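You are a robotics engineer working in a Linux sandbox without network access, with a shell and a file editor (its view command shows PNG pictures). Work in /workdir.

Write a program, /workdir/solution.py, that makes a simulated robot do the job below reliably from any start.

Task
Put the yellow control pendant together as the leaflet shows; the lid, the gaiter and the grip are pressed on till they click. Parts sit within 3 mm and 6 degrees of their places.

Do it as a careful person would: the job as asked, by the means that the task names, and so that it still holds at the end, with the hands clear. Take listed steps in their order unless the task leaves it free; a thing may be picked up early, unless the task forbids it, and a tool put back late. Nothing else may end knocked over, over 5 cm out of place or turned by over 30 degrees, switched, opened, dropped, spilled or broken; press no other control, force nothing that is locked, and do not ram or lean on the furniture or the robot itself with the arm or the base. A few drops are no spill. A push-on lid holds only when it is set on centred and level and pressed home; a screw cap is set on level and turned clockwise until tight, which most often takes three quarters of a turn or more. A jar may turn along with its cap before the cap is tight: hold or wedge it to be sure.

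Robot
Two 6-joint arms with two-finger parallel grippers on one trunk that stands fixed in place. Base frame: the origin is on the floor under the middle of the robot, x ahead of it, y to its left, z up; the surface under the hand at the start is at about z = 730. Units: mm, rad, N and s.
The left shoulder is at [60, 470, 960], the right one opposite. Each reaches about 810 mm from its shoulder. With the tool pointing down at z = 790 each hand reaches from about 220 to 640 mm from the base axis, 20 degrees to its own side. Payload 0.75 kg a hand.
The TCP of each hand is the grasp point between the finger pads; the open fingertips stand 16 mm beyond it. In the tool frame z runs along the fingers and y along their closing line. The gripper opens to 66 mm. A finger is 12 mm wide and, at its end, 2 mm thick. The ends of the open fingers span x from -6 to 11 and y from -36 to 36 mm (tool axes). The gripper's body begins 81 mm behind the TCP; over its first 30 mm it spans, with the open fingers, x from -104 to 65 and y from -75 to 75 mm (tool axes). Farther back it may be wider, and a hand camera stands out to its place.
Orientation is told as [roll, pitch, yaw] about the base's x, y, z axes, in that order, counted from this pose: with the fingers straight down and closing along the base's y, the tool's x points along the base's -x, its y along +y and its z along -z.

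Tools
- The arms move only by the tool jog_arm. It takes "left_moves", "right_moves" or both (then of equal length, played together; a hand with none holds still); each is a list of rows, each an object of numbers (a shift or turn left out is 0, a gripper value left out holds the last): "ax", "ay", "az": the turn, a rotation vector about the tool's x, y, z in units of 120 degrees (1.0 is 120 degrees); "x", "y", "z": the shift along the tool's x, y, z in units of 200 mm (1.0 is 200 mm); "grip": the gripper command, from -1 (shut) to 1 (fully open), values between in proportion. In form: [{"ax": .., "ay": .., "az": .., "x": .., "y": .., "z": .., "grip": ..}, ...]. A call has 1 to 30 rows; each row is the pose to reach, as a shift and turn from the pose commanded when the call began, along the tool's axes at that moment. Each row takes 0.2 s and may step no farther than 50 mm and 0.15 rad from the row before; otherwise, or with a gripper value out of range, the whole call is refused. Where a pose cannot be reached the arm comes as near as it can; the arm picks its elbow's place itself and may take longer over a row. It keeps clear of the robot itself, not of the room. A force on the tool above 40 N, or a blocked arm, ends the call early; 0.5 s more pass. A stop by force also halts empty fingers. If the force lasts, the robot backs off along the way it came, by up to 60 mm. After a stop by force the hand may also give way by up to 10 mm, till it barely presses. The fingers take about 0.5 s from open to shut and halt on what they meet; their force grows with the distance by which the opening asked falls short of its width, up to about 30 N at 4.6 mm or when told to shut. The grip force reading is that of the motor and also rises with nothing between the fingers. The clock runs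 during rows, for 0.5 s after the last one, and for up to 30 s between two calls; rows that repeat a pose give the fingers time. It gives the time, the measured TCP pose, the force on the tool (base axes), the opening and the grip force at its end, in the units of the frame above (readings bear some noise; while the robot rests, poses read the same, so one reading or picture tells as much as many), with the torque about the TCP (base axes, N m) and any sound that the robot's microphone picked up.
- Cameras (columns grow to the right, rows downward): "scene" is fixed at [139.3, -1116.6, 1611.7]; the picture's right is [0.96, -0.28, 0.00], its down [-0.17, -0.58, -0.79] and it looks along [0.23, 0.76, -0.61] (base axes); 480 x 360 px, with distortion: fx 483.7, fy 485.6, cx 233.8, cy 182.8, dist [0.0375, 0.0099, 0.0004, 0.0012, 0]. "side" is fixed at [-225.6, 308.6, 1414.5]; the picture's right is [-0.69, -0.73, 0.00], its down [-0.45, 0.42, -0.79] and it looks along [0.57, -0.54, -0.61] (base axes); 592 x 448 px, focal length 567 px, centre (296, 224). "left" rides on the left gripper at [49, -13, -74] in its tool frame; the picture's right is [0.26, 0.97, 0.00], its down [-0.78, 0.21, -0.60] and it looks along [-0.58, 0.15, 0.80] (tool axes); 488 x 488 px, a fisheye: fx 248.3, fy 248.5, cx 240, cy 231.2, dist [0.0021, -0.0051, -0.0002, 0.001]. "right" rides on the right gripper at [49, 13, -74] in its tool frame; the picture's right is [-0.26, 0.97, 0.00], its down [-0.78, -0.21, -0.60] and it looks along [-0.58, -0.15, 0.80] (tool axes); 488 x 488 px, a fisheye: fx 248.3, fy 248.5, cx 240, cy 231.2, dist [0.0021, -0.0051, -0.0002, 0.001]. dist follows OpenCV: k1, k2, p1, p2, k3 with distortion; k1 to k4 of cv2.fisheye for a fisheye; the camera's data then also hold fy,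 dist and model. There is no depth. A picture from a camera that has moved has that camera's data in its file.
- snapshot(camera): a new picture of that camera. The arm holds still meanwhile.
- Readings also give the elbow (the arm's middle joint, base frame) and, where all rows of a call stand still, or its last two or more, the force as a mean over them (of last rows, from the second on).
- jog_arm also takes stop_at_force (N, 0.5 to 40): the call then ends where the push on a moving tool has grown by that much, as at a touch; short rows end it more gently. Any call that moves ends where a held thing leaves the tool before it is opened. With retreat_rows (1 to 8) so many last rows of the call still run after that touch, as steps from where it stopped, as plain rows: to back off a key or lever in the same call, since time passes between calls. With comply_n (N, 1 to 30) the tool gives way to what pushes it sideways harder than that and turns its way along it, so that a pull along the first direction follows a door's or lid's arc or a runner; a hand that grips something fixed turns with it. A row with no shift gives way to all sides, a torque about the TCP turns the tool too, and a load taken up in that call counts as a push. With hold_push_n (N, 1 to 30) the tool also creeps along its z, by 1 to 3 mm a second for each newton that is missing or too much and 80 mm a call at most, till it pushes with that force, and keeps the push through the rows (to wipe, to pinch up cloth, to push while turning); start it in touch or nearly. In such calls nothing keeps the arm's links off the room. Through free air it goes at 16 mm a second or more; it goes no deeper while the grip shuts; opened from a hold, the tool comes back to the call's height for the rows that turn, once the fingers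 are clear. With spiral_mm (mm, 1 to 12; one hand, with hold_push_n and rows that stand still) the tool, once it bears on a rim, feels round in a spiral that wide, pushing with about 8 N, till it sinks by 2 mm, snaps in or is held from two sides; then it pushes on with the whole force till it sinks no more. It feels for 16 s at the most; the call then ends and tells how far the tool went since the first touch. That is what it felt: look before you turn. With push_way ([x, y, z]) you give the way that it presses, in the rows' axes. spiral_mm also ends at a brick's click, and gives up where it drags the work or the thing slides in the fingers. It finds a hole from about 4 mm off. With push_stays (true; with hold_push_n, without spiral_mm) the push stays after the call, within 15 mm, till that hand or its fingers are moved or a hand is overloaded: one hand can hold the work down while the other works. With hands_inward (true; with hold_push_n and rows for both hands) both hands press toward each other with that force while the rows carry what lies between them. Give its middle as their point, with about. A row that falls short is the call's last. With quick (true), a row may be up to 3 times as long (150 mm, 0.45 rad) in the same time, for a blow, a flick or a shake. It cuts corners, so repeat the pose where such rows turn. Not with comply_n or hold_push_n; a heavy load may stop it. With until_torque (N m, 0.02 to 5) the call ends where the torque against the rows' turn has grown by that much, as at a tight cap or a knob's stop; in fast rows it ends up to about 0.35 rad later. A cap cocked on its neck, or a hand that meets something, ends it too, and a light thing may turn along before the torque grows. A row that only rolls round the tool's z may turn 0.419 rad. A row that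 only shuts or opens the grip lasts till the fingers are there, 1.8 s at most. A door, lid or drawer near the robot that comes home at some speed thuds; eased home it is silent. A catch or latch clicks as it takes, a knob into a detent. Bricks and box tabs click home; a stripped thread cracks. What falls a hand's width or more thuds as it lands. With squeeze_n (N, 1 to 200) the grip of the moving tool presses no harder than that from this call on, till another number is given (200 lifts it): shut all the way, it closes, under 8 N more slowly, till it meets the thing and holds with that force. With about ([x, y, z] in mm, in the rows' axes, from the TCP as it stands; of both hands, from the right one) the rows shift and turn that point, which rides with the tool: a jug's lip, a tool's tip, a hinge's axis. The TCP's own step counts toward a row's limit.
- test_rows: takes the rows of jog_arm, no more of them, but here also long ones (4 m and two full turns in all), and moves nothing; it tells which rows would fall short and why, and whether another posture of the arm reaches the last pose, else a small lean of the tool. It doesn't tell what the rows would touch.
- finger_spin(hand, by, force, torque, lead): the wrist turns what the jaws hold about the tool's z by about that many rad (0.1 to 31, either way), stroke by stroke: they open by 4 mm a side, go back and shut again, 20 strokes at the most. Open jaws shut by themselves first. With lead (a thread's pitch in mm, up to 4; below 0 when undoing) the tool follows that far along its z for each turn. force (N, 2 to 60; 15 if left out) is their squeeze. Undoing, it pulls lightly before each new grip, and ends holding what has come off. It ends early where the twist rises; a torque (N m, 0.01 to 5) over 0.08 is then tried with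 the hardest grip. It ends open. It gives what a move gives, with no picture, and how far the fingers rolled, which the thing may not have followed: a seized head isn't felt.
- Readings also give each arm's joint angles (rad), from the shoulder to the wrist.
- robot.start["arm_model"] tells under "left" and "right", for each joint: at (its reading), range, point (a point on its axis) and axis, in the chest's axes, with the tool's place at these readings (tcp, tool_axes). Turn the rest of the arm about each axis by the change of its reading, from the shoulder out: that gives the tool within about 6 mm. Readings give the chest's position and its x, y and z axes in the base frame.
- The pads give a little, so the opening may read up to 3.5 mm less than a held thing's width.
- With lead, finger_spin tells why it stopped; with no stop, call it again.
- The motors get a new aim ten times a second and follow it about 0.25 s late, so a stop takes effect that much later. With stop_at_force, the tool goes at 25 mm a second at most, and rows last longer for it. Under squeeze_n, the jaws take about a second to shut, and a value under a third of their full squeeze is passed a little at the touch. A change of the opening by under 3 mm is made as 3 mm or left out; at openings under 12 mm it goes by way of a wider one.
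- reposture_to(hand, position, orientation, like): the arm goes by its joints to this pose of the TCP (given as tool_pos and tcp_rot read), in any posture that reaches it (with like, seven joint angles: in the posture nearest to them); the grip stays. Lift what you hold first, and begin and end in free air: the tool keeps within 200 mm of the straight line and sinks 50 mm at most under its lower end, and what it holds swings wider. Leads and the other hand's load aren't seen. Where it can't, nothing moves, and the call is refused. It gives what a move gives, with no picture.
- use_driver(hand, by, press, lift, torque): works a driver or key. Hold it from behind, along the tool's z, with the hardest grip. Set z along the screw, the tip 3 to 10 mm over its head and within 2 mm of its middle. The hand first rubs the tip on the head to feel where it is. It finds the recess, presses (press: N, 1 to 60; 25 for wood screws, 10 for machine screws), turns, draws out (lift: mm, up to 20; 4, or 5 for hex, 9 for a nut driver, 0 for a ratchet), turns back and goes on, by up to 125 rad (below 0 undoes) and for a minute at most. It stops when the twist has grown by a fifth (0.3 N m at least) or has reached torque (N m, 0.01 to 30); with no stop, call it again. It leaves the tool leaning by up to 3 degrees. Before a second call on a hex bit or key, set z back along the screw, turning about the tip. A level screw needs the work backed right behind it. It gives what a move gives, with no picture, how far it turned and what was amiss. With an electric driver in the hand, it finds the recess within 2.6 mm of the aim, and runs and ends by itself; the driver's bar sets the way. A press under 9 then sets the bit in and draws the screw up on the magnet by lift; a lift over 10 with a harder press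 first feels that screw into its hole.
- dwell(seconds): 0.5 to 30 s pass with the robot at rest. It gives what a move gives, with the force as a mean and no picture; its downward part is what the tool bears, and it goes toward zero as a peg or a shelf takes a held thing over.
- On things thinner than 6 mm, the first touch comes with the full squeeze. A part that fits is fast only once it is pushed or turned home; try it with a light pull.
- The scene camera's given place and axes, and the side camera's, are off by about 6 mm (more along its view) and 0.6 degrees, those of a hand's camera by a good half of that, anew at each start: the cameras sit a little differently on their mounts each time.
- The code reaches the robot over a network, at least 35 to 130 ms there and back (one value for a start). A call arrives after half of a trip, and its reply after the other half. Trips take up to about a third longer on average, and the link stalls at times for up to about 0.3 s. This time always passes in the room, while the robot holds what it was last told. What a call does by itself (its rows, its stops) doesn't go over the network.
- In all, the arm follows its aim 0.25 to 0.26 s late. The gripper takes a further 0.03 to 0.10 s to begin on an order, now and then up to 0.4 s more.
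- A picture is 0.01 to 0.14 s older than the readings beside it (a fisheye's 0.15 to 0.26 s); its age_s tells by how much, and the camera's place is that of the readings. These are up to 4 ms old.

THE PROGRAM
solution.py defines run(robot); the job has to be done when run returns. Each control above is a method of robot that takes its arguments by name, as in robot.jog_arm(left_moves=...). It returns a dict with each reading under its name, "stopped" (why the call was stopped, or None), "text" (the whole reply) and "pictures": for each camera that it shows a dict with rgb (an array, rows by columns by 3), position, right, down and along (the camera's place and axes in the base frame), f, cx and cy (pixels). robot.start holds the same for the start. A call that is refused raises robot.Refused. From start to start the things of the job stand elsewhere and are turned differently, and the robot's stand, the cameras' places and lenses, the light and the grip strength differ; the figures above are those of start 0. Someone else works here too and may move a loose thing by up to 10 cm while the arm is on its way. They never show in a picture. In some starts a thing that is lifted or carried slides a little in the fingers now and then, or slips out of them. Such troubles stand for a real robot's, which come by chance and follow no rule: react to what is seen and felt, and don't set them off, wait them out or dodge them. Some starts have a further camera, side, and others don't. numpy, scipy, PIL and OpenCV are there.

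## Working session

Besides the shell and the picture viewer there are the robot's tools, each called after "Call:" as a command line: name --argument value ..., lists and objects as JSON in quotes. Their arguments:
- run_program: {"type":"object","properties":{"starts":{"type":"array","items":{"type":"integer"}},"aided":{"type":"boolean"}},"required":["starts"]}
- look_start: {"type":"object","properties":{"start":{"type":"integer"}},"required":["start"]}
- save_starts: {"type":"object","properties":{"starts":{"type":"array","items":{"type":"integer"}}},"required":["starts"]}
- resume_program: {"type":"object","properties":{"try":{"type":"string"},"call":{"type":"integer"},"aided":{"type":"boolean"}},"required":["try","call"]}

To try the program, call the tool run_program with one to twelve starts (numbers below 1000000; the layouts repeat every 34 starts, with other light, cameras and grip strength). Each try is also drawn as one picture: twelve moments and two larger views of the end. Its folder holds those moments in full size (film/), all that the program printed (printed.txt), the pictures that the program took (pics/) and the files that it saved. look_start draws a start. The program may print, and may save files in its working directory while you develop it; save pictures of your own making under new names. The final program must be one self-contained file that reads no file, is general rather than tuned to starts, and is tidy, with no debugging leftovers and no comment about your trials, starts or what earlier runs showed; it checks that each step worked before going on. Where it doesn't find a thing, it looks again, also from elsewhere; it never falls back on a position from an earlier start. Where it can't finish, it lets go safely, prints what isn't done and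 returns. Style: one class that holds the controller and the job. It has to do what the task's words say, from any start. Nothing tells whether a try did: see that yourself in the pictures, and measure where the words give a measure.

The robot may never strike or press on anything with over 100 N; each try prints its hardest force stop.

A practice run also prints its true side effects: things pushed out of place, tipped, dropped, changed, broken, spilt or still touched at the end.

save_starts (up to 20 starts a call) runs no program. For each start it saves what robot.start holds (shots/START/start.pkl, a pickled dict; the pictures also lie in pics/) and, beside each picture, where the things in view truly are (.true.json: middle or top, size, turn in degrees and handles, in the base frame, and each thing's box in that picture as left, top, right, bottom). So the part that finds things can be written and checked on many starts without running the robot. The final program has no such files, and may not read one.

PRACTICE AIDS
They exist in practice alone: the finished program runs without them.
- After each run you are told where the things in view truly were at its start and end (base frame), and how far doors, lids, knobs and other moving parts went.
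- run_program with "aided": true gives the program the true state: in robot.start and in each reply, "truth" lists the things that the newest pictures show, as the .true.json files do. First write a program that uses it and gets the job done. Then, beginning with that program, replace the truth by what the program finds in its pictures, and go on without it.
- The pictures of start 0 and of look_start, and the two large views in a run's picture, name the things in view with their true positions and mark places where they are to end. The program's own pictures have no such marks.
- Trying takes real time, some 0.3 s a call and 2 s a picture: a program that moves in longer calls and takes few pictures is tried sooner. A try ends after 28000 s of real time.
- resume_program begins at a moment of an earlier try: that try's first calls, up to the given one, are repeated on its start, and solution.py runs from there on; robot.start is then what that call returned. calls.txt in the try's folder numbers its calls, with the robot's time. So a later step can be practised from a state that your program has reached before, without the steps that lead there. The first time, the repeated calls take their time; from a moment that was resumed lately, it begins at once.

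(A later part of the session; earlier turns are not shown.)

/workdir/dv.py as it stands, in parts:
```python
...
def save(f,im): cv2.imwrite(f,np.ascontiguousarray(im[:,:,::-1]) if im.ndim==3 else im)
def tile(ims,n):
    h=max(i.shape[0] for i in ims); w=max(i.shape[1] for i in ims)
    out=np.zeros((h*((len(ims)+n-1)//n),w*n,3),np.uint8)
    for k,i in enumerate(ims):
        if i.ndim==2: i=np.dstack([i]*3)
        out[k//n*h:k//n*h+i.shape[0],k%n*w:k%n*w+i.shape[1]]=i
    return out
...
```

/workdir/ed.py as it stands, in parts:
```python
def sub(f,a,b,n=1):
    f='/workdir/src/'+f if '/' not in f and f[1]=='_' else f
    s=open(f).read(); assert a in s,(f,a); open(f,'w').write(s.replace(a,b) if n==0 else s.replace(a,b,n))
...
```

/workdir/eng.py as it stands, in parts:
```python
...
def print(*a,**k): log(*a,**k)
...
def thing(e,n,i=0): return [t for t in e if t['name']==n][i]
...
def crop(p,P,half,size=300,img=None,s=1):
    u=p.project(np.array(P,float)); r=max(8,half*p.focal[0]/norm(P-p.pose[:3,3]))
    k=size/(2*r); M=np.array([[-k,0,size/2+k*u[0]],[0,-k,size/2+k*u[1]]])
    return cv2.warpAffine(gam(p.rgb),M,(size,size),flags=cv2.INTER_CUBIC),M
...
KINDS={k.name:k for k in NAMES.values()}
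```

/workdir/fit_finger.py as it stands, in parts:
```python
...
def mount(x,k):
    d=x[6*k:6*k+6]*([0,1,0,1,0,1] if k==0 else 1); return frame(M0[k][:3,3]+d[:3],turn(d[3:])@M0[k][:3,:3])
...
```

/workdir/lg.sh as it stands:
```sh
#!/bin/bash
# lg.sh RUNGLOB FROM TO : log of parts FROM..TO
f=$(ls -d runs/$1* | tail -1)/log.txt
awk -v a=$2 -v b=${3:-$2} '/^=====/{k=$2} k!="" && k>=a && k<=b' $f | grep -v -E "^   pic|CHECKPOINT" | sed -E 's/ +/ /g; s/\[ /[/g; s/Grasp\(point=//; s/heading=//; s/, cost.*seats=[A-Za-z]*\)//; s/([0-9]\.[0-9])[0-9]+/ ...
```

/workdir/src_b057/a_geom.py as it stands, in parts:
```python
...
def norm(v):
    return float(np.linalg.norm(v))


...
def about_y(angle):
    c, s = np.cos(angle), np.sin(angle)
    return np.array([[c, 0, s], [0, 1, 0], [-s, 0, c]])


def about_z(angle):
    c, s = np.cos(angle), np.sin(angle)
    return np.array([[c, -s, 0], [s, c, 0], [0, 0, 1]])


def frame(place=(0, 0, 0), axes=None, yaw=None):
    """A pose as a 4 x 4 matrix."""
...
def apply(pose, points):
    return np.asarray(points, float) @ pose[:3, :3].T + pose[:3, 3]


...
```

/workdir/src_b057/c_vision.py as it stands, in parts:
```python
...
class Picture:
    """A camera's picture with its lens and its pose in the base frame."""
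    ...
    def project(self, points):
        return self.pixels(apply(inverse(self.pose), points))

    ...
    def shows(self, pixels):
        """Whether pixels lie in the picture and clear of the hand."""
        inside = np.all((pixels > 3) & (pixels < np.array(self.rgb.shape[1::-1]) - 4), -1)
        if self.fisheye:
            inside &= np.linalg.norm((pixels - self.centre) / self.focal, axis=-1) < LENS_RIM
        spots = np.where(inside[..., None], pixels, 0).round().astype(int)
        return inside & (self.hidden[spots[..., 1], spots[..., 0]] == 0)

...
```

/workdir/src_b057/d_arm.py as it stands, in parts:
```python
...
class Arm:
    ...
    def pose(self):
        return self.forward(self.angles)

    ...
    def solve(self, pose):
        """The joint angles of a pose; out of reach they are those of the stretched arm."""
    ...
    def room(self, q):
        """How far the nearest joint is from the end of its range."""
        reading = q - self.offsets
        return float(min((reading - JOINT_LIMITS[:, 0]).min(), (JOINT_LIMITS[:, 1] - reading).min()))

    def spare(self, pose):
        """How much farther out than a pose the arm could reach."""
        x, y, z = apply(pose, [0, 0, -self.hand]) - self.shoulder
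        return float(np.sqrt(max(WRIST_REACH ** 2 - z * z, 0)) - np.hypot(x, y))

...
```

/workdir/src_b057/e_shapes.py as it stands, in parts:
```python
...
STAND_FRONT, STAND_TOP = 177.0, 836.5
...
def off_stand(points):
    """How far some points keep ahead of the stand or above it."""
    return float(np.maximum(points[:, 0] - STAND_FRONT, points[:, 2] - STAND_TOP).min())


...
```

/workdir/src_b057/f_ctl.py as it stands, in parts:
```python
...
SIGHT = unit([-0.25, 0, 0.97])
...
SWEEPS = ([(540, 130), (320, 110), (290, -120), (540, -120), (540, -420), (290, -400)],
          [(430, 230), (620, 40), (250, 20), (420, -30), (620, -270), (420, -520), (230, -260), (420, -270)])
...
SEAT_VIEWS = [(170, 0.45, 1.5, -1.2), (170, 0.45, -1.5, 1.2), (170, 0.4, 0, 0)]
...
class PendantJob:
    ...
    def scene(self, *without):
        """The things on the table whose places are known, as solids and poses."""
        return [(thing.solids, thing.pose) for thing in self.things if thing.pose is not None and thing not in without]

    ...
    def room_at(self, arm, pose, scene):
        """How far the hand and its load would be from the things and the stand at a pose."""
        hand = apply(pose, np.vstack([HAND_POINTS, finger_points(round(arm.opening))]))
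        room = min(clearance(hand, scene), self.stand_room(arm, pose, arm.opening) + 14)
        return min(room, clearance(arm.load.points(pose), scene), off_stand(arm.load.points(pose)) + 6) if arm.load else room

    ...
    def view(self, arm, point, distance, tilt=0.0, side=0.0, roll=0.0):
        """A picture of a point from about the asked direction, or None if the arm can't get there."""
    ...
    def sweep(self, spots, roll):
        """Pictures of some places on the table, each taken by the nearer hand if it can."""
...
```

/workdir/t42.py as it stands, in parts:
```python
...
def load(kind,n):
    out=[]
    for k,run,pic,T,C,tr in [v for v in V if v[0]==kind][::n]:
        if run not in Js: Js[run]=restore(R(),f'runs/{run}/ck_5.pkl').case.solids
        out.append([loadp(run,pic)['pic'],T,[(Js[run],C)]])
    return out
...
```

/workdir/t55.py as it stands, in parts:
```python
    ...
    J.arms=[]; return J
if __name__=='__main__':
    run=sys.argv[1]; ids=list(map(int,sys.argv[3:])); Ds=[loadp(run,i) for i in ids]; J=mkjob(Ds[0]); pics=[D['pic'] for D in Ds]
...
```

```bash
cd /workdir && sed -n 170,260p eng.py; head -c 5000 runs/058_start380/log.txt | cut -c1-170; echo; ./lg.sh 058_start380 0 1; grep -n -B12 -A25 "STOP" runs/058_start380/log.txt | grep -v "pic " | cut -c1-190
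```

```text
            if k is None or twin and norm(np.subtract(t['centre'],s.known[k]['centre']))>3: k=len(s.known)
            else:
                u=s.known[k]; J=getattr(s,'job',None); held=J and any(a.load and NAMES[t['name']] is a.load.thing.kind for a in J.arms)
                if not held and (norm(np.subtract(t['centre'],u['centre']))>2.5 or abs(t['tilt']-u['tilt'])>3): print('   MOVED',t['name'],u['centre'],u['yaw'],u['tilt'],'->',t['centre'],t['yaw'],t['tilt'])
            s.known[k]=t; used.add(k)
    def __getattr__(s,name):
        if name in('job','known'): raise AttributeError(name)
        g=Spy.__getattr__(s,name)
        def h(**k):
            r=g(**k)
            if name=='snapshot':
                s.learn(r.get('truth')); print('   pic',s.pics,'call',s.n)
            return r
        return h
def checkpoint(J,name):
    r=J.robot; J.robot=None; reply=J.reply; J.reply={'time':reply['time']}; T=set(J.things+J.parts)
    for t in T: t.kind=t.kind.name
    pickle.dump((J,r.n,r.known),open(f'ck_{name}.pkl','wb')); KINDS={k.name:k for k in NAMES.values()}
    for t in T: t.kind=KINDS[t.kind]
    J.robot=r; J.reply=reply; print('CHECKPOINT',name,'call',r.n)
def restore(robot,f):
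    J,n,known=pickle.load(open(f,'rb')); KINDS={k.name:k for k in NAMES.values()}
    for t in set(J.things+J.parts):
        t.lost_at=np.array([300,-30,730.]) if t.__dict__.get('lost_at') is None else t.lost_at; t.__dict__.setdefault('deeper',0.); t.__dict__.setdefault('proof',KINDS[t.kind].proof); t.__dict__.setdefault('snagged',False); t.kind=KINDS[t.kind]; t.holds=Thing(t.kind).holds
        if t is not J.case: t.solids=list(t.kind.solids)
    J.robot=Spy2(robot,n); J.robot.known=known; J.robot.job=J; return J
def dev_run(robot,resume=None,stop=99):
    import traceback
    tolog()
    if resume: J=restore(robot,resume); J.get_ready=lambda:None
    else: J=PendantJob(Spy2(robot)); J.robot.job=J
    cls=PendantJob; fit=cls.fit; look=cls.look; K=[0]
    def fit2(s,th):
        if th not in s.things: return
        i=s.parts.index(th); g=s.__dict__.pop('get_ready',None); checkpoint(s,i)
        if i>=stop: raise Trouble('dev stop')
        print('=====',i,th.kind.name,'cpu %.0f'%time.process_time()); return fit(s,th)
    def look2(s,arm):
        p=look(s,arm); K[0]+=1
        d=dict(p.__dict__); d['rgb']=cv2.imencode('.png',p.rgb.astype(np.uint8))[1]; d['hidden']=np.packbits(p.hidden)
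        pickle.dump(dict(pic=d,tool=arm.pose,side=arm.side,opening=arm.opening,load=arm.load and (arm.load.thing.kind.name,arm.load.pose),
             things=[(t.kind.name,t.pose) for t in s.things],placed=[(t.kind.name,t.goal) for t in s.parts if t not in s.things],truth=list(s.robot.known.values())),open('p%03d.pkl'%s.robot.pics,'wb'))
        return p
    cls.fit=fit2; cls.look=look2
    try: J.run()
    except Exception: print(traceback.format_exc()); builtins.print('CRASH',traceback.format_exc()[-300:])
    L=open('log.txt').read().splitlines()
    builtins.print('\n'.join(l.split(' TRUE')[0][:100].replace('TROUBLE ','') for l in L if re.search('TROUBLE|Stopped|put together|withdrawing|RESULT FAIL',l) and 'test drop' not in l)[:420],'cpu %.0f'%time.process_time())
def loadp(run,i):
    d=sorted(glob.glob(f'/workdir/runs/{run}*'))[-1]; D=pickle.load(open(f'{d}/p{i:03d}.pkl','rb')); q=D['pic']
    q['rgb']=cv2.imdecode(q['rgb'],1); q['hidden']=np.unpackbits(q['hidden']).reshape(488,488); D['pic']=aspic(q); return D
KINDS={k.name:k for k in NAMES.values()}
[0.0] travel left [330. 300. 950.] 1 30.0
   pic 1 call 3
[4.4] fingers left 0.724 [ 49.36 -15.07 -79.65]
   pic 2 call 5
[6.0] fingers left 0.769 [ 49.46 -14.87 -79.82]
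[6.0] travel right [ 330. -330.  950.] 1 30.0
   pic 3 call 8
[10.4] fingers right 0.736 [ 46.35  15.05 -78.07]
   pic 4 call 10
[12.0] fingers right 0.713 [ 46.46  14.95 -78.15]
[12.0] travel right [ 410.56 -192.75  932.68] 1 30.0
   pic 5 call 12
[14.4] find leaflet 0.485 err [ -5. -15.  -0.] yaw -9 tilt 0/0
[14.4] find case 0.712 err [1. 0. 1.] yaw -4 tilt 0/0
[14.4] travel right [ 412.84 -208.8   934.55] 1 30.0
   pic 6 call 14
[17.4] locate case 0.899 0.899 [ 0.05 -1.31  0.71 -0.24  0.7   0.01]
[17.4] calib [ 0.    0.08  0.17 -0.4   0.33  0.  ] [0. 0. 0. 0. 0. 0.] [ 431.88 -199.41  730.  ] 81.2 0.0572
[17.4] travel right [ 445.51 -209.89  894.89] 1 30.0
   pic 7 call 16
[21.6] locate case 0.757 0.757 [ 2.93  1.71 -0.25  0.71  2.2  -0.96]
[21.6] calib [ 0.   -0.1   0.42 -0.26 -0.01 -2.97] [0. 0. 0. 0. 0. 0.] [ 430.16 -196.81  730.01] 84.1 0.433
[21.6] travel right [ 392.04 -243.43  859.53] 1 30.0
   pic 8 call 18
[24.9] locate case 0.766 0.766 [-0.08 -1.18 -2.45 13.18 -1.86  2.25]
[24.9] calib [ 0.    0.05  0.29 -0.52 -0.53 -3.31] [0. 0. 0. 0. 0. 0.] [ 434.27 -196.04  729.47] 84.6 0.87
[24.9] travel right [ 447.22 -245.14  863.88] 1 30.0
   pic 9 call 20
[29.4] locate case 0.748 0.748 [ -2.1    0.92  -1.36 -14.98   1.17  -5.37]
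[29.4] calib [ 0.   -0.28  0.7  -0.31 -0.37 -3.01] [0. 0. 0. 0. 0. 0.] [ 430.57 -196.98  729.65] 84.1 1.16
[29.4] travel right [ 413.11 -153.32  865.92] 1 30.0
   pic 10 call 22
[36.0] locate case 0.824 0.824 [  1.51   0.13   0.39  -7.56 -11.78  11.12]
[36.0] calib [ 0.   -0.12  0.45 -0.28 -0.02 -3.63] [0. 0. 0. 0. 0. 0.] [ 429.93 -196.63  729.53] 84.9 1.35
[36.0] travel right [ 443.49 -172.16  872.47] 1 30.0
   pic 11 call 25
[44.4] locate case 0.753 0.753 [ 1.02 -1.   -0.28  1.21 -3.3  -2.04]
[44.4] calib [ 0.   -0.05  0.28 -0.26  0.16 -3.59] [0. 0. 0. 0. 0. 0.] [ 430.17 -196.35  729.56] 84.8 1.4
[44.4] travel right [ 330. -330.  950.] 1 30.0
[49.4] travel left [373.33 -63.42 954.17] 1 30.0
   pic 12 call 28
[52.6] locate case 0.739 0.739 [ 7.43  2.24 -6.19 23.9   4.21  0.91]
[52.6] calib [ 0.1  -0.04  0.28 -0.25  0.16 -3.52] [-1.06  0.28 -1.11  1.64  0.05 -1.2 ] [ 429.71 -195.71  729.54] 84.8 1.35
[52.6] travel left [331.45 -70.89 942.7 ] 1 30.0
   pic 13 call 30
[56.1] locate case 0.774 0.774 [ 1.44 -0.86 -2.08  5.7   8.42 -5.75]
[56.1] calib [-0.14 -0.04  0.28 -0.25  0.16 -3.51] [-1.27  0.65 -1.83  2.18  0.29 -1.42] [ 430.88 -197.27  729.53] 84.6 1.33
[56.1] travel left [397.65 -62.8  958.35] 1 30.0
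   pic 14 call 32
[61.7] locate case 0.796 0.796 [-1.01  1.14  1.53  4.29 -9.31  3.47]
[61.7] calib [-0.2  -0.04  0.28 -0.25  0.16 -3.51] [-1.11  0.3  -0.74  2.01 -0.85 -1.  ] [ 431.13 -197.6   729.53] 84.5 1.32
[61.7] label 0.256
[61.7] travel left [522.55 151.26 930.75] 1 30.0
   pic 15 call 34
[66.8] travel left [306.27 133.83 930.75] 1 30.0
   pic 16 call 36
[69.5] travel left [330. 300. 950.] 1 30.0
[71.8] travel right [ 274.15 -145.78  932.65] 1 30.0
   pic 17 call 39
[74.2] travel right [ 519.8  -142.53  932.65] 1 30.0
   pic 18 call 41
[76.9] travel right [ 514.64 -436.5   932.65] 1 30.0
   pic 19 call 43
[79.8] travel right [ 266.33 -418.85  932.65] 1 30.0
   pic 20 call 45
[82.5] find leaflet 0.447 err [-20. -15.  -0.] yaw 8 tilt 0/0
[82.5] find lid 0.819 err [ 2. -3.  0.] yaw -1 tilt 0/0
[82.5] find board rest 0.518 err [ 3. -3.  0.] yaw -1 tilt 0/0
[82.5] find joystick board 0.346 err [ 3. -4.  1.] yaw 0 tilt 1/0
[82.5] find gasket 0.868 err [ 0. -1. -0.] yaw -1 tilt 0/0
[82.5] find gaiter 0.894 err [ 1. -2. -0.] yaw 2 tilt 0/0
[82.5] find grip 0.911 err [-0. -1.  0.] yaw -4 tilt 0/0
[82.5] find collar 0.686 err [ 1. -4.  1.] yaw -6 tilt 0/0
[82.5] find keypad 0.639 err [-2. -3. -1.] yaw -1 tilt 0/0
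[82.5] find slot grommet 0.869 err [-0. -1. -0.] yaw -2 tilt 0/0
[82.5] find slot grommet 0.825 err [ 1. -1. -0.] yaw -0 tilt 0/0
[82.5] find damper ring 0.863 err [ 1. -2. -0.] yaw -1 tilt 0/0
[82.5] find damper ring 0.452 err [ 0. -3. -0.] yaw -5 tilt 0/0
CHECKPOINT 0 call 45
===== 0 slot grommet cpu 20
[82.5] PLAN slot grommet right -0.286 (0, 0, 4.5) 15 10 None
[82.5] travel right [ 252.93 -367.46  788.4 ] 1 30.0
   pic 21 call 47
[101.3] locate slot grommet 0.855 0.855 [ 0.38 -0.32  0.43 -0.04  0.26 35.55]
[111.3] at grasp [-0.71  0.24  0.02] [ 0.2 -0.7  0.2]
[113.0] closed 13.3 19.2 [-0.51  0.54 -0.77] [-0.73 -0.84  1.16]
   pic 22 call 56
[114.4] load 0.933 True [-0.03 -0.07 -0.04 11.5  -0.05  1.96] 13.3
[114.4] travel right [ 426.09 -287.51  811.07] 2 30.0
   pic 23 call 58
[117.2] load 0.814 True [-0.02  0.06 -0.02  4.5  -0.4   5.18] 13.3
[117.2] locate case 0.908 0.908 [ 0.23 -0.06  1.03  1.56 -0.21  0.82]
   pic 24 call 63
[124.1] load 0.874 True [-0.02 -0.01 -0.01  3.29 -0.07 -0.05] 13.3
[124.1] locate case 0.941 0.941 [-0.09  0.4  -0.02  0.67  1.65 -2.64]
[131.5] lined up [-0.16  0.47 24.82] [

===== 0 slot grommet cpu 20
[82.5] PLAN slot grommet right -0.2 (0, 0, 4.5) 15 10 None
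[82.5] travel right [252.9 -367.4 788.4 ] 1 30.0
[101.3] locate slot grommet 0.8 0.8 [0.3 -0.3 0.4 -0.0 0.2 35.5]
[111.3] at grasp [-0.7 0.2 0.0] [0.2 -0.7 0.2]
[113.0] closed 13.3 19.2 [-0.5 0.5 -0.7] [-0.7 -0.8 1.1]
[114.4] load 0.9 True [-0.0 -0.0 -0.0 11.5 -0.0 1.9] 13.3
[114.4] travel right [426.0 -287.5 811.0] 2 30.0
[117.2] load 0.8 True [-0.0 0.0 -0.0 4.5 -0.4 5.1] 13.3
[117.2] locate case 0.9 0.9 [0.2 -0.0 1.0 1.5 -0.2 0.8]
[124.1] load 0.8 True [-0.0 -0.0 -0.0 3.2 -0.0 -0.0] 13.3
[124.1] locate case 0.9 0.9 [-0.0 0.4 -0.0 0.6 1.6 -2.6]
[131.5] lined up [-0.1 0.4 24.8] [0.3 -4.3 -1.2 ]
[132.5] down 20 [-0.9 0.2 20.0] [0. -0.7 0.4] 13.3
[133.4] step 0 [-1.1 0.2 19.8] [-0.8 -0.3 0.4] 13.3 [0.3 -4.5 3.0]
[134.5] step 0 [-0.0 -0.0 19.0] [0. 0.6 0.4] 13.3 [0.3 1.5 2.1]
[135.4] step 1.1 [0.5 0.1 18.6] [0.2 -0.2 1.4] 13.3 [-1.1 4.8 1.4]
[136.4] step 1.1 [-0.1 -0.1 17.7] [-0.7 0.2 1.3] 13.3 [-0.4 2.7 1.3 ]
[137.4] step 1.1 [0.0 0.2 16.9] [-0.7 0.4 0.7] 13.3 [-0.1 4.7 1.2]
[138.4] step 1.1 [0.1 0.1 16.5] [-0.8 -0.6 2.6] 13.3 [-0.1 4.7 1.2]
[139.4] step 1.1 [0.4 -0.4 14.1] [0.7 -0.4 0.9] 13.3 [1.7 4.3 0.9]
[140.4] step 1.1 [0.2 -0.2 13.2] [-0.1 -0.4 0.4] 13.3 [1.7 4.3 0.9]
[141.4] step 1.1 [0.3 -0.1 11.9] [1.2 -0.8 0.9] 13.3 [1.7 4.3 0.9]
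[142.4] step 3 [0.2 -0.2 9.4] [-0.7 0.1 1.9] 13.3 [1.7 4.3 2.9]
[143.3] step 3 [0.3 -0.2 6.7] [0.2 -0.8 1.6] 13.3 [1.7 4.3 2.9 ]
[144.3] step 1.1 [0.2 -0.1 4.9] [-0.3 -0.8 1.3] 13.3 [1.7 4.3 2.8]
[145.3] step 1.1 [0.3 -0.1 3.8] [-0.3 0.4 0.6] 13.3 [1.7 4.3 4.8]
[146.3] step 1.1 [0.3 -0.2 2.8] [-0.3 -0.9 1.8] 13.3 [1.7 4.3 4.8]
[147.3] step 1.1 [0.3 -0.2 1.6] [-1.1 0.7 0.7] 13.3 [1.7 4.3 4.8]
[148.3] step 1.1 [0.2 -0.1 -0.1] [0.1 -1.4 3.2] 13.3 [3.6 4. 4.5]
[149.3] step 1.1 [0.2 -0.2 -0.2] [-0.4 -1.4 4.9] 13.3 [3.6 4. 4.5]
[149.3] load 0.6 True [-0.0 -0.0 0.0 1.9 -0.7 5.0] 13.3
[149.3] end [0.2 -0.3 -0.1]
[153.8] locate case 0.9 0.9 [-0.1 0.0 0.3 -2.5 -1.1 1.1]
[153.8] SEAT slot grommet 1 0.7 0.7 [-0.1 -0.1 0.0 -2.4 -0.2 -9.1] 0.3 TRUE [-0.4 0.1 0.2] yaw -1 tilt 0 at [423.0, -285.0, 765.0]
===== 1 slot grommet cpu 22
[153.8] travel right [292.0 -57.0 932.6] 1 30.0
[158.3] PLAN slot grommet right 0.8 (0, 0, 4.5) 24 10 (array([307. , -30.7]), 0)
[158.3] travel right [222.8 -208.0 789.1 ] 1 30.0
[166.2] locate slot grommet 0.9 0.9 [-0.9 -0.7 1.4 0.0 0.4 2.5]
[176.1] at grasp [0.5 0.7 -0.9] [0.1 -1.1 0.3]
[178.1] closed 22.5 19.4 [0.3 1.1 -1.4] [-0.7 -1.1 2.9]
[179.5] load 0.4 True [1.0 -0.0 0.2 -0.4 0.8 2.0] 22.7
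[179.5] travel right [307.4 -32.4 774.2] 2 30.0
[183.9] load 0.7 True [-0.2 -0.0 -0.7 0.4 -46.8 -1.7 ] 22.5
[191.1] aside [-0.6 -0.3 1.7] [-2.8 -6.2 7.9]
[193.9] PLAN slot grommet right -0.3 (0, 0, 4.5) 15 1.2e-06 None
[193.9] travel right [308.3 -30.6 788.1 ] 1 30.0
 MOVED slot grommet [307.0, -32.0, 757.0] -75.0 1 -> [306.0, -29.0, 739.0] -75.0 0
[199.2] locate slot grommet 0.7 0.7 [-0.4 -0.4 0.3 0.0 0.0 4.0]
[209.2] at grasp [-0.5 0.1 0.2] [-0.6 -1.6 0.7]
[211.0] closed 13.3 18.1 [0.2 1.5 -0.2] [-0.1 -0.6 2.4]
[212.4] load 0.9 True [-0.0 0.5 -0.3 12.2 0.8 12.7] 13.3
[212.4] travel right [436.2 -107.6 812.8] 2 30.0
[218.7] load 0.8 True [-0.0 -0.1 -0.2 -1.9 0.1 0.5] 13.3
[218.7] locate case 0.6 0.6 [0.0 -0.0 -1.5 -0.5 -1.7 0.1]
[223.8] load 0.6 True [0.0 0.0 -0.0 6.1 -0.0 -1.1] 13.3
[223.8] locate case 0.6 0.6 [-0.1 0.5 0.0 -0.9 -0.2 -0.7]
[238.9] lined up [-1.5 -0.3 23.7] [3.4 -3.3 3.3]
[239.9] down 20 [-2.0 -0.8 19.6] [-0.7 -2.1 0.6] 13.3
[240.9] step 0 [-0.0 1.3 19.5] [0. 0.8 0.2] 13.3 [-4.2 9.3 -3.4]
[241.9] step 0 [-0.6 -0.0 19.5] [-1.6 -1.1 -0.1] 13.3 [2.2 6.2 -4.4]
[242.9] step 0 [0.5 -0.6 19.0] [-0.4 -1.3 0.2] 13.3 [5.1 10.8 2.4]
[243.9] step 0 [0.5 -0.6 18.9] [-0.5 -0.1 0.9] 13.3 [5.1 10.8 2.4]
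[244.9] step 0 [0.4 -0.6 18.8] [-0.2 -0.2 0.1] 13.3 [5.1 10.8 2.4]
[245.9] step 0 [0.6 0.9 18.5] [1.8 0.6 0.9] 13.3 [-1.7 12.0 3.5]
[246.9] step 0 [-1.8 -0.4 18.3] [-2.4 -2.5 0.6] 13.3 [6.0 -1.5 5.5]
[247.8] step 0 [-0.1 1.1 18.1] [0.2 -1.1 1. ] 13.3 [-1.6 6.9 2.5]
[248.8] step 1.1 [0.3 1.6 18.0] [-0.5 -0.7 0.1] 13.3 [-2.2 9.0 0.5]
[249.8] step 1.1 [-0.3 -0.6 17.0] [-2.5 -2.3 0. ] 13.3 [7.7 8.3 -3.5]
[250.8] step 1.1 [-0.3 -0.5 16.9] [-0.8 -0.9 0.9] 13.3 [7.7 8.3 -3.5]
[252.0] step 1.1 [0.1 -0.1 16.3] [-2.2 -0.3 1.9] 13.3 [7.0 10.4 -3.5]
[253.0] step 1.1 [0.1 -0.0 16.2] [-2.5 -0.9 2.6] 13.3 [7.0 10.4 -3.5]
[254.0] step 1.1 [0.0 -0.0 16.1] [-3. -1.6 4.2] 13.3 [7.0 10.4 -3.5]
[254.0] load 0.4 False [-0.0 0.0 0.0 0.5 -0.1 1.9] 13.3
[254.0] glance 0.6 [-0.0 -0.3 0.4 -0.6 -0.5 0.4]
[260.5] wiggle 1 [-1.0 -0.0 9.8] [-0.3 0.5 0.9] 13.3
[261.5] step 3 [-1. 0.1 9.6] [-1.4 -1.7 0.4] 13.3 [5.2 8.1 -5.1 ]
[262.5] step 3 [-0.7 0.1 6.3] [-1.5 -0.9 0.8] 13.3 [5.2 8.1 -5.1]
[263.4] step 1.1 [-1.0 -0.1 5.2 ] [-1.3 -1.5 1.2] 13.3 [6.1 7.9 -5.1]
[264.4] step 1.1 [-0.9 -0.0 5.1 ] [-0.7 -0.3 0.6] 13.3 [5.1 8.1 -5.1]
[265.4] step 1.1 [-0.4 0.4 3.6 ] [-1. -0.7 2.4] 13.3 [5.5 10.0 -5.1]
[266.4] step 1.1 [-0.8 0.1 2.8 ] [-0.5 -0.3 0. ] 13.3 [5.1 8.1 -5.1]
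[267.4] step 1.1 [-0.7 0.2 2.1 ] [-0.9 -0.5 0.7] 13.3 [5.1 8.1 -5.1]
[268.4] step 1.1 [-0.4 0.3 1.0] [-1.3 -0.4 0.2] 13.3 [5.5 10.0 -5.1]
[269.4] step 1.1 [-0.4 0.4 0.6] [-1. -0.4 1.3] 13.3 [5.5 10.0 -5.1]
[270.4] step 1.1 [-0.3 0.4 -0.6] [-0.7 -1.8 1.2] 13.3 [5.5 10.0 -5.1]
[270.4] load 0.4 False [-0.0 0.0 0.0 7.2 -0.1 -0.4] 13.3
[270.4] end [-0.3 0.4 -0.6]
[275.3] locate case 0.7 0.7 [-0.1 -0.2 -0.0 0.9 -0.6 0.1]
[275.3] SEAT slot grommet 1 0.6 0.7 [0.3 -0.0 -0.1 0.6 -0.7 -8.0] 0.4 TRUE [0.4 -0.1 0.2] yaw 0 tilt 0 at [439.0, -105.0, 765.0]
440-[632.1] PLAN lid right 0.868 (0, 0, 4.3) 54 18.9 None
441-[632.1] travel right [275.47  90.41 788.03] 1 22.6
443-[637.8] locate lid 0.827 0.827 [ 0.83  1.25  0.68  0.4  -0.68 -2.19]
444-[647.2] at grasp [-0.3  -0.02  0.16] [-1.  -3.2  1.1]
445-[648.6] closed 53.5 32.9 [-0.39  0.58 -0.05] [-1.32 -3.19  0.91]
447-[650.0] load 0.831 True [ 0.21  0.17  0.34  0.3  -2.96  9.32] 53.5
448-[650.0] travel right [ 361.34 -191.73  863.85] 1 30.0
450-[653.7] load 0.812 True [ 0.03  0.03  0.04  1.43  2.02 -0.52] 53.5
451-[653.7] locate case 0.906 0.906 [-1.29 -0.12  1.08 -0.58 -0.08 -4.34]
452:   STOP 398 stopped in row 6 (right hand): the held thing left the tool; the commanded pose is now the measured one
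453-   WIDTH 398 right 53.5 -> 0.0 25.8 t 657.8
454-[657.8] SLIP lid [ 432.65 -201.02  813.43]
455-[660.7] TROUBLE the lid slipped out of the fingers TRUE [ 1.9 70.4 68.2] yaw 0 tilt 0 at [361.0, -187.0, 847.0]
456-[660.7] travel right [ 445.43 -244.16  845.43] 2 26.3
457-   MOVED pendant lid [361.0, -187.0, 847.0] 85.0 0 -> [424.0, -196.0, 787.0] 81.0 13
459-[665.6] travel right [ 426.41 -157.25  849.39] 2 20.1
461-[671.2] travel right [ 415.51 -228.43  852.98] 2 22.5
463-[675.2] examine lid 0.772 err [-0. -3.  1.] yaw -1 tilt 14/13
464-[675.2] PLAN lid right 0.582 (0, 0, 4.3) 54 14.1 None
465-[675.2] travel right [ 421.28 -195.73  840.85] 1 30.0
467-[691.4] locate lid 0.814 0.814 [ 0.29  0.81  0.18  0.55 -1.9   1.87]
468-[701.3] at grasp [1.2  0.83 0.5 ] [ 0.5 -0.1  1.5]
469-[702.6] closed 53.5 33.0 [ 1.3   0.73 -0.09] [ 0.01 -0.14  1.58]
471-[704.0] load 0.761 True [-0.65  0.2   0.5   3.11 -2.43 -0.94] 53.5
472-[704.0] travel right [ 361.81 -187.72  862.97] 2 30.0
474-[706.6] load 0.777 True [ 0.02  0.04  0.08  2.74 -0.29  0.88] 53.5
475-[706.6] locate case 0.831 0.831 [ 0.53 -0.   -0.12  0.16 -2.78  2.05]
477-[721.3] load 0.764 True [ 0.05  0.02 -0.06  2.93  1.32 -0.46] 53.5
--
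491-[738.8] step 1.1 [-0.14  0.12  3.42] [-1.3  0.   1.6] 53.5 [ 6.58  1.17 -0.86]
492-[739.8] step 1.1 [-0.04  0.42  3.01] [-1.2 -1.6  3.1] 53.5 [ 6.59  1.17 -0.86]
493-[740.8] step 1.1 [-0.04  0.42  2.91] [-3.3 -0.9  5.1] 53.5 [ 6.59  1.17 -0.86]
494-[749.1] touch [1.11 0.2  0.04] [-0.2 -0.9  0.4]
495-[750.1] touch [ 0.91  0.2  -0.96] [ 0.8 -0.2  1.4]
496-[751.0] touch [ 1.01  0.3  -1.26] [ 0.5 -0.4  3.2]
497-[752.0] touch [ 1.31  0.6  -1.36] [-0.7 -0.2  8. ]
498-[753.6] press 12 [-0.  -0.2 -1.2] [-1.06  0.98  2.98] [ 0.3 -0.3 16.5] 38.2
499-[755.2] press 20 [-0.01 -0.2  -1.29] [ 0.18 -2.99  2.02] [ 0.8  0.6 26.5] 38.3
500-[756.8] press 26 [-0.31 -0.3  -1.29] [-1.82 -3.12  2.01] [ 2.  -0.1 28.8] 38.0
501-[758.4] press 31 [-0.31 -0.29 -1.39] [-1.69 -5.12  2.03] [ 2.3  1.3 35.4] 38.0
502-[760.0] press 35 [-0.41 -0.39 -1.49] [-1.68 -5.1   4.03] [ 3.   1.  39.3] 38.0
503:   STOP 458 stopped in row 1 (right hand): the force on the tool passed its limit at 41 N (the readings are from after the stop); the commanded pose is now the measured one
504-   WIDTH 458 right 38.0 -> 38.5 0.0 t 760.6
505-[760.6] press 50 [-0.41 -0.29 -1.09] [-1.68 -5.1   4.03] [0.2 0.4 3.4] 38.5
506-[760.6] eased [-0.41 -0.29 -1.09] [0.2 0.4 3.4]
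507-   SOUND 459 heard: snap
508-   MOVED pendant lid [432.0, -195.0, 792.0] 85.0 0 -> [431.0, -195.0, 779.0] 85.0 0
510-[764.2] locate case 0.839 0.839 [ 0.86 -0.12 -0.52 -0.59 -1.11  1.37]
511-[764.2] SEAT lid 1 0.874 0.877 [ 0.18  0.06  0.54 -7.58 -2.   -2.09] 0.938 TRUE [ 0.  -0.   0.2] yaw 0 tilt 0 at [431.0, -195.0, 779.0]
512-CHECKPOINT 8 call 461
513-===== 8 gaiter cpu 76
514-[764.2] PLAN gaiter right -0.294 (0, 0, 30.3) 14 0.00386 None
515-[764.2] travel right [ 324.7  -146.1   804.29] 1 30.0
517-[773.8] locate gaiter 0.95 0.95 [-0.37  0.26  1.32 -0.21  0.2  -0.04]
518-[783.3] at grasp [-0.12 -0.53 -0.09] [0.4 0.7 1. ]
519-[785.5] closed 13.3 14.6 [-0.52 -0.93 -1.28] [0.06 0.13 2.87]
521-[786.9] load 0.955 True [ 0.06 -0.19  0.27  6.59 -0.09 -0.13] 13.1
522-[786.9] travel right [ 436.3  -163.06  888.88] 2 30.0
524-[791.1] load 0.908 True [-0.01  0.03  0.11 -2.16  0.45  0.02] 13.1
525-[791.1] locate case 0.74 0.74 [ 0.79 -0.54 -0.2   0.61  1.49 -2.3 ]
527-[798.1] load 0.921 True [ 0.03  0.    0.08 -1.25  0.13 -0.04] 13.1
528-[798.1] locate case 0.711 0.711 [-0.    0.33  0.16  1.33  1.24 -1.59]
```

```bash
cd /workdir && ls runs/057_start380/pics/*.png | xargs -n1 basename | tr '\n' ' '; cat runs/057_start380/pics/074_right.json; cat pv.py; cat t56.py
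```

```text
000_left.png 000_right.png 000_scene.png 000_side.png 003_left.png 006_left.png 009_right.png 012_right.png 014_right.png 017_right.png 019_right.png 022_right.png 024_right.png 027_right.png 031_right.png 035_left.png 038_left.png 041_left.png 043_left.png 046_left.png 050_right.png 052_right.png 055_right.png 057_right.png 060_right.png 062_right.png 065_right.png 068_right.png 071_right.png 074_right.png 078_left.png 080_left.png 084_right.png 086_right.png 089_right.png 091_right.png 094_right.png 096_right.png 099_right.png 101_right.png 105_left.png 107_left.png 109_left.png 113_right.png 115_right.png 117_right.png 120_right.png 122_right.png 126_left.png 128_left.png 131_left.png 134_right.png 137_right.png 139_right.png 141_right.png 144_right.png 146_right.png 148_right.png 151_right.png 154_left.png 156_left.png 160_right.png 162_right.png 164_right.png 166_right.png 169_right.png 171_right.png 173_right.png 176_right.png 178_right.png 180_right.png 184_left.png 186_left.png 188_left.png 191_right.png 193_right.png 195_right.png 198_right.png 200_right.png 204_left.png 206_left.png 208_left.png 212_right.png 214_right.png 216_right.png {"position": [646.3, -540.4, 892.9], "right": [0.3876, 0.9087, 0.1553], "down": [0.347, -0.2999, 0.8886], "along": [0.8541, -0.2905, -0.4315], "f": 248.3, "cx": 240.0, "cy": 231.2, "fy": 248.5, "dist": [0.0021, -0.0051, -0.0002, 0.001], "model": "fisheye", "age_s": 0.242}# pv.py RUN size ids... : raw pictures (turned upright)
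from eng import *
import sys
size=int(sys.argv[2]); ims=[]
for a in sys.argv[3:]:
    run,i=a.split(':') if ':' in a else (sys.argv[1],a)
    D=loadp(run,int(i)); im=cv2.resize(gam(D['pic'].rgb)[::-1,::-1][50:,25:463],(size,size),interpolation=cv2.INTER_AREA); cv2.putText(im,a,(4,16),0,.5,(255,255,0),1); ims.append(im)
dv.save('v/a.png',dv.tile(ims,min(len(ims),max(1,1400//size))))
from t55 import *
for run in sys.argv[2:]:
  for f in sorted(glob.glob(f'runs/{run}*/log.txt')):
    L=open(f).read().splitlines(); r=f.split('/')[1]
    for i,l in enumerate(L):
        m=re.search(r'examine ([a-z ]+) (\S+) (err.*)',l)
        if not m or m[1] not in sys.argv[1]: continue
        ids=[]; pl=[]
        for x in L[i-1::-1]:
            k=re.search(r'pic (\d+) call',x)
            if k: ids.insert(0,int(k[1]))
            if re.search('suspect|TROUBLE|examine|SEAT',x) or len(ids)==3: break
        Ds=[loadp(r,j) for j in ids]; J=mkjob(Ds[0]); pics=[D['pic'] for D in Ds]
        th=[t for t in J.things if t.kind.name==m[1] and t.pose is None][0]
        A=sum(np.eye(3)-np.outer(v,v) for v in [D['tool'][:3,:3]@SIGHT for D in Ds]); b=sum((np.eye(3)-np.outer(D['tool'][:3,:3]@SIGHT,D['tool'][:3,:3]@SIGHT))@D['pic'].pose[:3,3] for D in Ds)
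        place=np.linalg.solve(A,b)
        g=list(J.guesses(th,pics,place[:2]+[[-60],[60]],True)); fits=sorted(J.fit_fallen(th,pics,g),key=lambda f:-f[1])
        if not fits: continue
        ts=[u for u in Ds[-1]['truth'] if NAMES[u['name']] is th.kind]; c=apply(fits[0][2],[0,0,th.kind.height/2]); t=min(ts,key=lambda t:norm(c-t['centre']))
        print(r,ids[0],m[1],'old',m[2],'new %.2f score %.2f err %.0f tilt %.0f/%.0f'%(fits[0][1],fits[0][0],norm(c-t['centre']),np.degrees(lean(fits[0][2])),t['tilt']),flush=True)
```

```bash
cd /workdir && cat > t57.py <<'E'
from eng import *
import json,sys
from PIL import Image
def raw(run,name):
    d=json.load(open(f'{run}/pics/{name}.json')); d['rgb']=np.array(Image.open(f'{run}/pics/{name}.png').convert('RGB')); return Picture(d)
if __name__=='__main__':
    run='runs/057_start380'; ims=[]
    for f in sorted(glob.glob(run+'/pics/*_right.png')):
        n=os.path.basename(f)[:-4]; p=raw(run,n); P=np.array([190,-333,739.]); u=p.project(P)
        if int(n[:3])>40 and p.shows(u) and norm(P-p.pose[:3,3])<420:
            im,_=crop(p,P,80,200); cv2.putText(im,n[:3]+' d%d'%norm(P-p.pose[:3,3]),(4,16),0,.5,(255,255,0),1); ims.append(im)
            print(n,p.pose[:3,3],u)
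    dv.save('v/a.png',dv.tile(ims,7))
E
python t57.py
```

```text
050_right [ 225.8 -153.9 1005.3] [82.63 39.2 ]
057_right [ 219.2 -409.3 1007.6] [309.64  37.06]
060_right [ 218.7 -368.7  870.5] [330.78  77.53]
062_right [ 178.7 -384.2 1006.6] [289.19  81.52]
065_right [ 212.7 -360.6  895.5] [259.59 127.77]
084_right [ 222.3 -153.2 1004.2] [80.91 42.68]
091_right [ 218.7 -410.1 1005.2] [309.19  37.45]
094_right [ 213.2 -358.3  890.8] [255.49 129.66]
120_right [ 213.3 -331.8 1004.6] [258.03  59.5 ]
141_right [ 179.3 -386.2 1005.5] [293.92  80.98]
144_right [ 211.5 -359.4  893.7] [259.85 129.12]
160_right [ 223.3 -153.9 1006.2] [82.47 39.42]
166_right [ 217.1 -410.3 1003.6] [311.58  40.82]
169_right [ 202.1 -344.7  921.1] [228.24 160.09]
171_right [ 140.3 -303.4  948.5] [268.23 105.85]
173_right [ 121.6 -390.1  925.7] [230.03 111.39]
198_right [ 211.1 -329.8 1005. ] [254.56  59.39]
```

View /workdir/v/a.png

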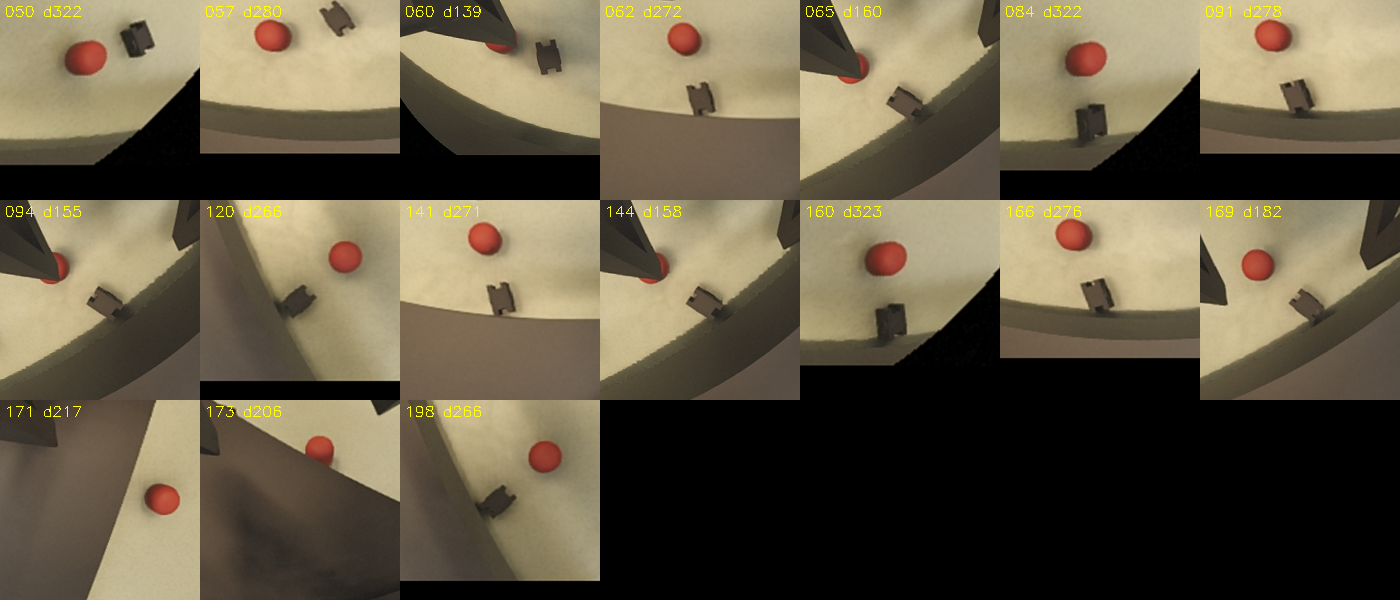

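```bash
cd /workdir && cat ed.py && sed -n 44,54p runs/057_start380/calls.txt && grep -n "STAND\|off_stand" src/*.py | cut -c1-170 && grep -n "def view" -A14 src/f_ctl.py && grep -n "def examine" -A16 src/f_ctl.py && grep -n "def surroundings" -A4 src/f_ctl.py
```

```text
def sub(f,a,b,n=1):
    f='/workdir/src/'+f if '/' not in f and f[1]=='_' else f
    s=open(f).read(); assert a in s,(f,a); open(f,'w').write(s.replace(a,b) if n==0 else s.replace(a,b,n))
def between(f,a,b,new):
    f='/workdir/src/'+f; s=open(f).read(); i=s.index(a); j=s.index(b,i) if b else len(s); open(f,'w').write(s[:i]+new+s[j:])
44 81.7 s jog_arm
45 81.8 s snapshot
46 100.8 s jog_arm
47 100.9 s snapshot
48 103.9 s jog_arm
49 104.0 s snapshot
50 109.5 s jog_arm
51 109.6 s snapshot
52 114.2 s jog_arm
53 115.2 s jog_arm
54 115.3 s snapshot
src/e_shapes.py:15:STAND_FRONT, STAND_TOP = 177.0, 836.5
src/e_shapes.py:30:def off_stand(points):
src/e_shapes.py:32:    return float(np.maximum(points[:, 0] - STAND_FRONT, points[:, 2] - STAND_TOP).min())
src/f_ctl.py:184:        return off_stand(np.vstack([apply(pose, points), apply(arm.forward(q - arm.error(q) + arm.sag(q)), points)]))
src/f_ctl.py:190:        return min(room, clearance(arm.load.points(pose), scene), off_stand(arm.load.points(pose)) + 6) if arm.load else room
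src/f_ctl.py:202:            out = max(0, 18 - off_stand(arm.load.points(pose))) if arm.load else 0
src/f_ctl.py:528:        self.table = np.percentile(feet[feet[:, 2] < TABLE_HEIGHT + 14, :2], (0, 100), 0).clip((STAND_FRONT + 10, -np.inf))
257:    def view(self, arm, point, distance, tilt=0.0, side=0.0, roll=0.0):
258-        """A picture of a point from about the asked direction, or None if the arm can't get there."""
259-        outward, scene = about_z(bearing(arm.shoulder, point)), self.scene()
260-        for farther, extra in product((0, 30), sorted(np.arange(-0.3, 0.85, 0.1), key=abs)):
261-            axes = outward @ about_y(-extra) @ about_z(side) @ about_y(-tilt) @ about_z(roll - side) @ TOOL_DOWN
262-            tool = frame(point - axes @ (arm.mount[:3, 3] + (distance + farther) * SIGHT), axes)
263-            if arm.spare(tool) > 5 and arm.room(arm.solve(tool)) > 0.01 and self.room_at(arm, tool, scene) > 19:
264-                self.make_way(arm)
265-                self.travel(arm, tool)
266-                return self.look(arm)
267-        return None
268-
269-    def sweep(self, spots, roll):
270-        """Pictures of some places on the table, each taken by the nearer hand if it can."""
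271-        pictures = []
383:    def examine(self, thing, place):
384-        """Look from three sides at a place where a fallen part may lie; tells whether it does."""
385-        for arm in sorted(self.arms, key=lambda arm: norm(place - arm.shoulder) + 150 * (arm is self.left)):
386-            pictures = [picture for view in SEAT_VIEWS if (picture := self.view(arm, place, *view))]
387-            if len(pictures) > 1:
388-                guesses = list(self.guesses(thing, pictures, place[:2] + [[-60], [60]], True))
389-                if norm((place - thing.goal[:3, 3])[:2]) < 30:
390-                    guesses += [(1.0, None, pose) for pose in (thing.goal, *thing.perches)]
391-                agreement, pose = best_of(fit[1:] for fit in self.fit_fallen(thing, pictures, guesses))
392-                self.note('examine', thing.kind.name, agreement, None if pose is None else self.versus(thing, pose))
393-                thing.pose = pose if agreement > 0.25 + thing.kind.sure / 2 else None
394-                break
395-        return thing.pose is not None
396-
397-    def recover(self, thing):
398-        """Find a part that was dropped or has gone: in its seat, where it was last, or anywhere on the table."""
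399-        if norm((thing.lost_at - thing.goal[:3, 3])[:2]) < 30 and self.examine(thing, thing.goal[:3, 3]):
63:    def surroundings(self, thing):
64-        """All that may hide a thing: the other things and what the hands hold."""
65-        return self.scene(thing) + [(arm.load.thing.solids, arm.pose @ arm.load.pose) for arm in self.arms if arm.load]
66-
67-    # ------------------------------------------------------------ moving
```

```bash
cd /workdir && python - <<'E'
from ed import *
sub('e_shapes.py',"STAND_FRONT, STAND_TOP = 177.0, 836.5\n","STAND_FRONT, STAND_TOP = 177.0, 836.5\nSTAND = [box(MIRROR, (-200, STAND_FRONT), (-800, 800), (TABLE_HEIGHT, STAND_TOP))]\n")
sub('f_ctl.py','''        """All that may hide a thing: the other things and what the hands hold."""
        return self.scene(thing) + [(arm.load.thing.solids, arm.pose @ arm.load.pose) for arm in self.arms if arm.load]''',
'''        """All that may hide a thing: the stand, the other things and what the hands hold."""
        loads = [(arm.load.thing.solids, arm.pose @ arm.load.pose) for arm in self.arms if arm.load]
        return [(STAND, frame()), *self.scene(thing), *loads]''')
sub('f_ctl.py','''        """A picture of a point from about the asked direction, or None if the arm can't get there."""''','''        """A picture of a point from about the asked direction and past the stand, or None if the arm can't get there."""''')
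sub('f_ctl.py','''sorted(np.arange(-0.3, 0.85, 0.1), key=abs)):
            axes = outward @ about_y(-extra) @ about_z(side) @ about_y(-tilt) @ about_z(roll - side) @ TOOL_DOWN
            tool = frame(point - axes @ (arm.mount[:3, 3] + (distance + farther) * SIGHT), axes)
            if arm.spare(tool) > 5 and arm.room(arm.solve(tool)) > 0.01 and self.room_at(arm, tool, scene) > 19:''',
'''sorted(np.arange(-0.7, 0.85, 0.1), key=abs)):
            axes = outward @ about_y(-extra) @ about_z(side) @ about_y(-tilt) @ about_z(roll - side) @ TOOL_DOWN
            tool = frame(point - axes @ (arm.mount[:3, 3] + (distance + farther) * SIGHT), axes)
            open_sight = off_stand(np.linspace(apply(tool, arm.mount[:3, 3]), point)) > min(20, point[0] - STAND_FRONT - 1)
            if open_sight and arm.spare(tool) > 5 and arm.room(arm.solve(tool)) > 0.01 and self.room_at(arm, tool, scene) > 19:''')
E
cat > t58.py <<'E'
from eng import *
J,n,known=pickle.load(open('runs/058_start380/ck_0.pkl','rb'))
for t in set(J.things+J.parts): t.kind=KINDS[t.kind]
got=[]
J.make_way=lambda a:None; J.travel=lambda a,t:got.append(t); J.look=lambda a:1
for x in (182,190,205,230):
  for y in (-520,-430,-333,-200,-100,0,100,220):
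    P=np.array([x,y,730.]); out=[]
    for arm in J.arms:
        s=''
        for v in SEAT_VIEWS:
            s+=(' %3d'%np.degrees(np.arccos(-got[-1][2,2])) if J.view(arm,P,*v) else '   -')
        out.append(s)
    print(x,y,*out,sep=' |')
for spots,roll in zip(SWEEPS,(0,.9)):
    for s in spots:
        got.clear(); n=len(J.sweep([s],roll)); print(s,n,got and (got[0][:3,3].round(),round(np.degrees(np.arccos(-got[0][2,2])))))
E
python t58.py
```

```text
182 |-520 |   -  29   - |   -   -   -
182 |-430 |  40  36  17 |   -   -   -
182 |-333 |  25   -   - |   -   -   -
182 |-200 |  25   -   - |   -  31   -
182 |-100 |  25   -   - |   -  25   -
182 |0 |  25   -   - |   -  25   -
182 |100 |  25   -   - |   -  25   -
182 |220 |  39   -   - |   -  25   -
190 |-520 |   -  27  17 |   -   -   -
190 |-430 |  36  36  17 |   -   -   -
190 |-333 |  25   -  17 |   -   -   -
190 |-200 |  25   -   - |   -  35   -
190 |-100 |  25   -   - |   -  25   -
190 |0 |  25   -   - |   -  25   -
190 |100 |  25   -   - |   -  25   -
190 |220 |  35   -   - |   -  25   -
205 |-520 |  44  25  11 |   -   -   -
205 |-430 |  29  32  11 |   -   -   -
205 |-333 |  25   -  11 |   -   -   -
205 |-200 |  25   -  17 |   -  35   -
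205 |-100 |  25   -   5 |   -  25   -
205 |0 |  25   -  11 |   -  25   5
205 |100 |  25   -   - |   -  25   5
205 |220 |  35   -   - |   -  25  17
230 |-520 |  32  25   0 |   -   -   -
230 |-430 |  25  25   0 |   -   -   -
230 |-333 |  25  36   0 |   -   -   -
230 |-200 |  25   -   5 |   -  35  22
230 |-100 |  25   -   5 |   -  25  11
230 |0 |  25   -  11 |   -  25   5
230 |100 |  25   -  11 |   -  25   5
230 |220 |  39   -  22 |   -  25   5
(540, 130) 1 (array([523., 151., 931.]), 0)
(320, 110) 1 (array([306., 134., 931.]), 0)
(290, -120) 1 (array([ 274., -146.,  933.]), 0)
(540, -120) 1 (array([ 520., -143.,  933.]), 0)
(540, -420) 1 (array([ 515., -437.,  933.]), 0)
(290, -400) 1 (array([ 266., -419.,  933.]), 0)
(430, 230) 1 (array([403., 229., 931.]), 0)
(620, 40) 1 (array([546.,  76., 915.]), 17)
(250, 20) 1 (array([223.,  27., 931.]), 0)
(420, -30) 1 (array([429., -59., 933.]), 0)
(620, -270) 1 (array([ 602., -307.,  931.]), 6)
(420, -520) 1 (array([ 414., -550.,  933.]), 0)
(230, -260) 1 (array([ 239., -289.,  933.]), 0)
(420, -270) 1 (array([ 423., -300.,  933.]), 0)
```

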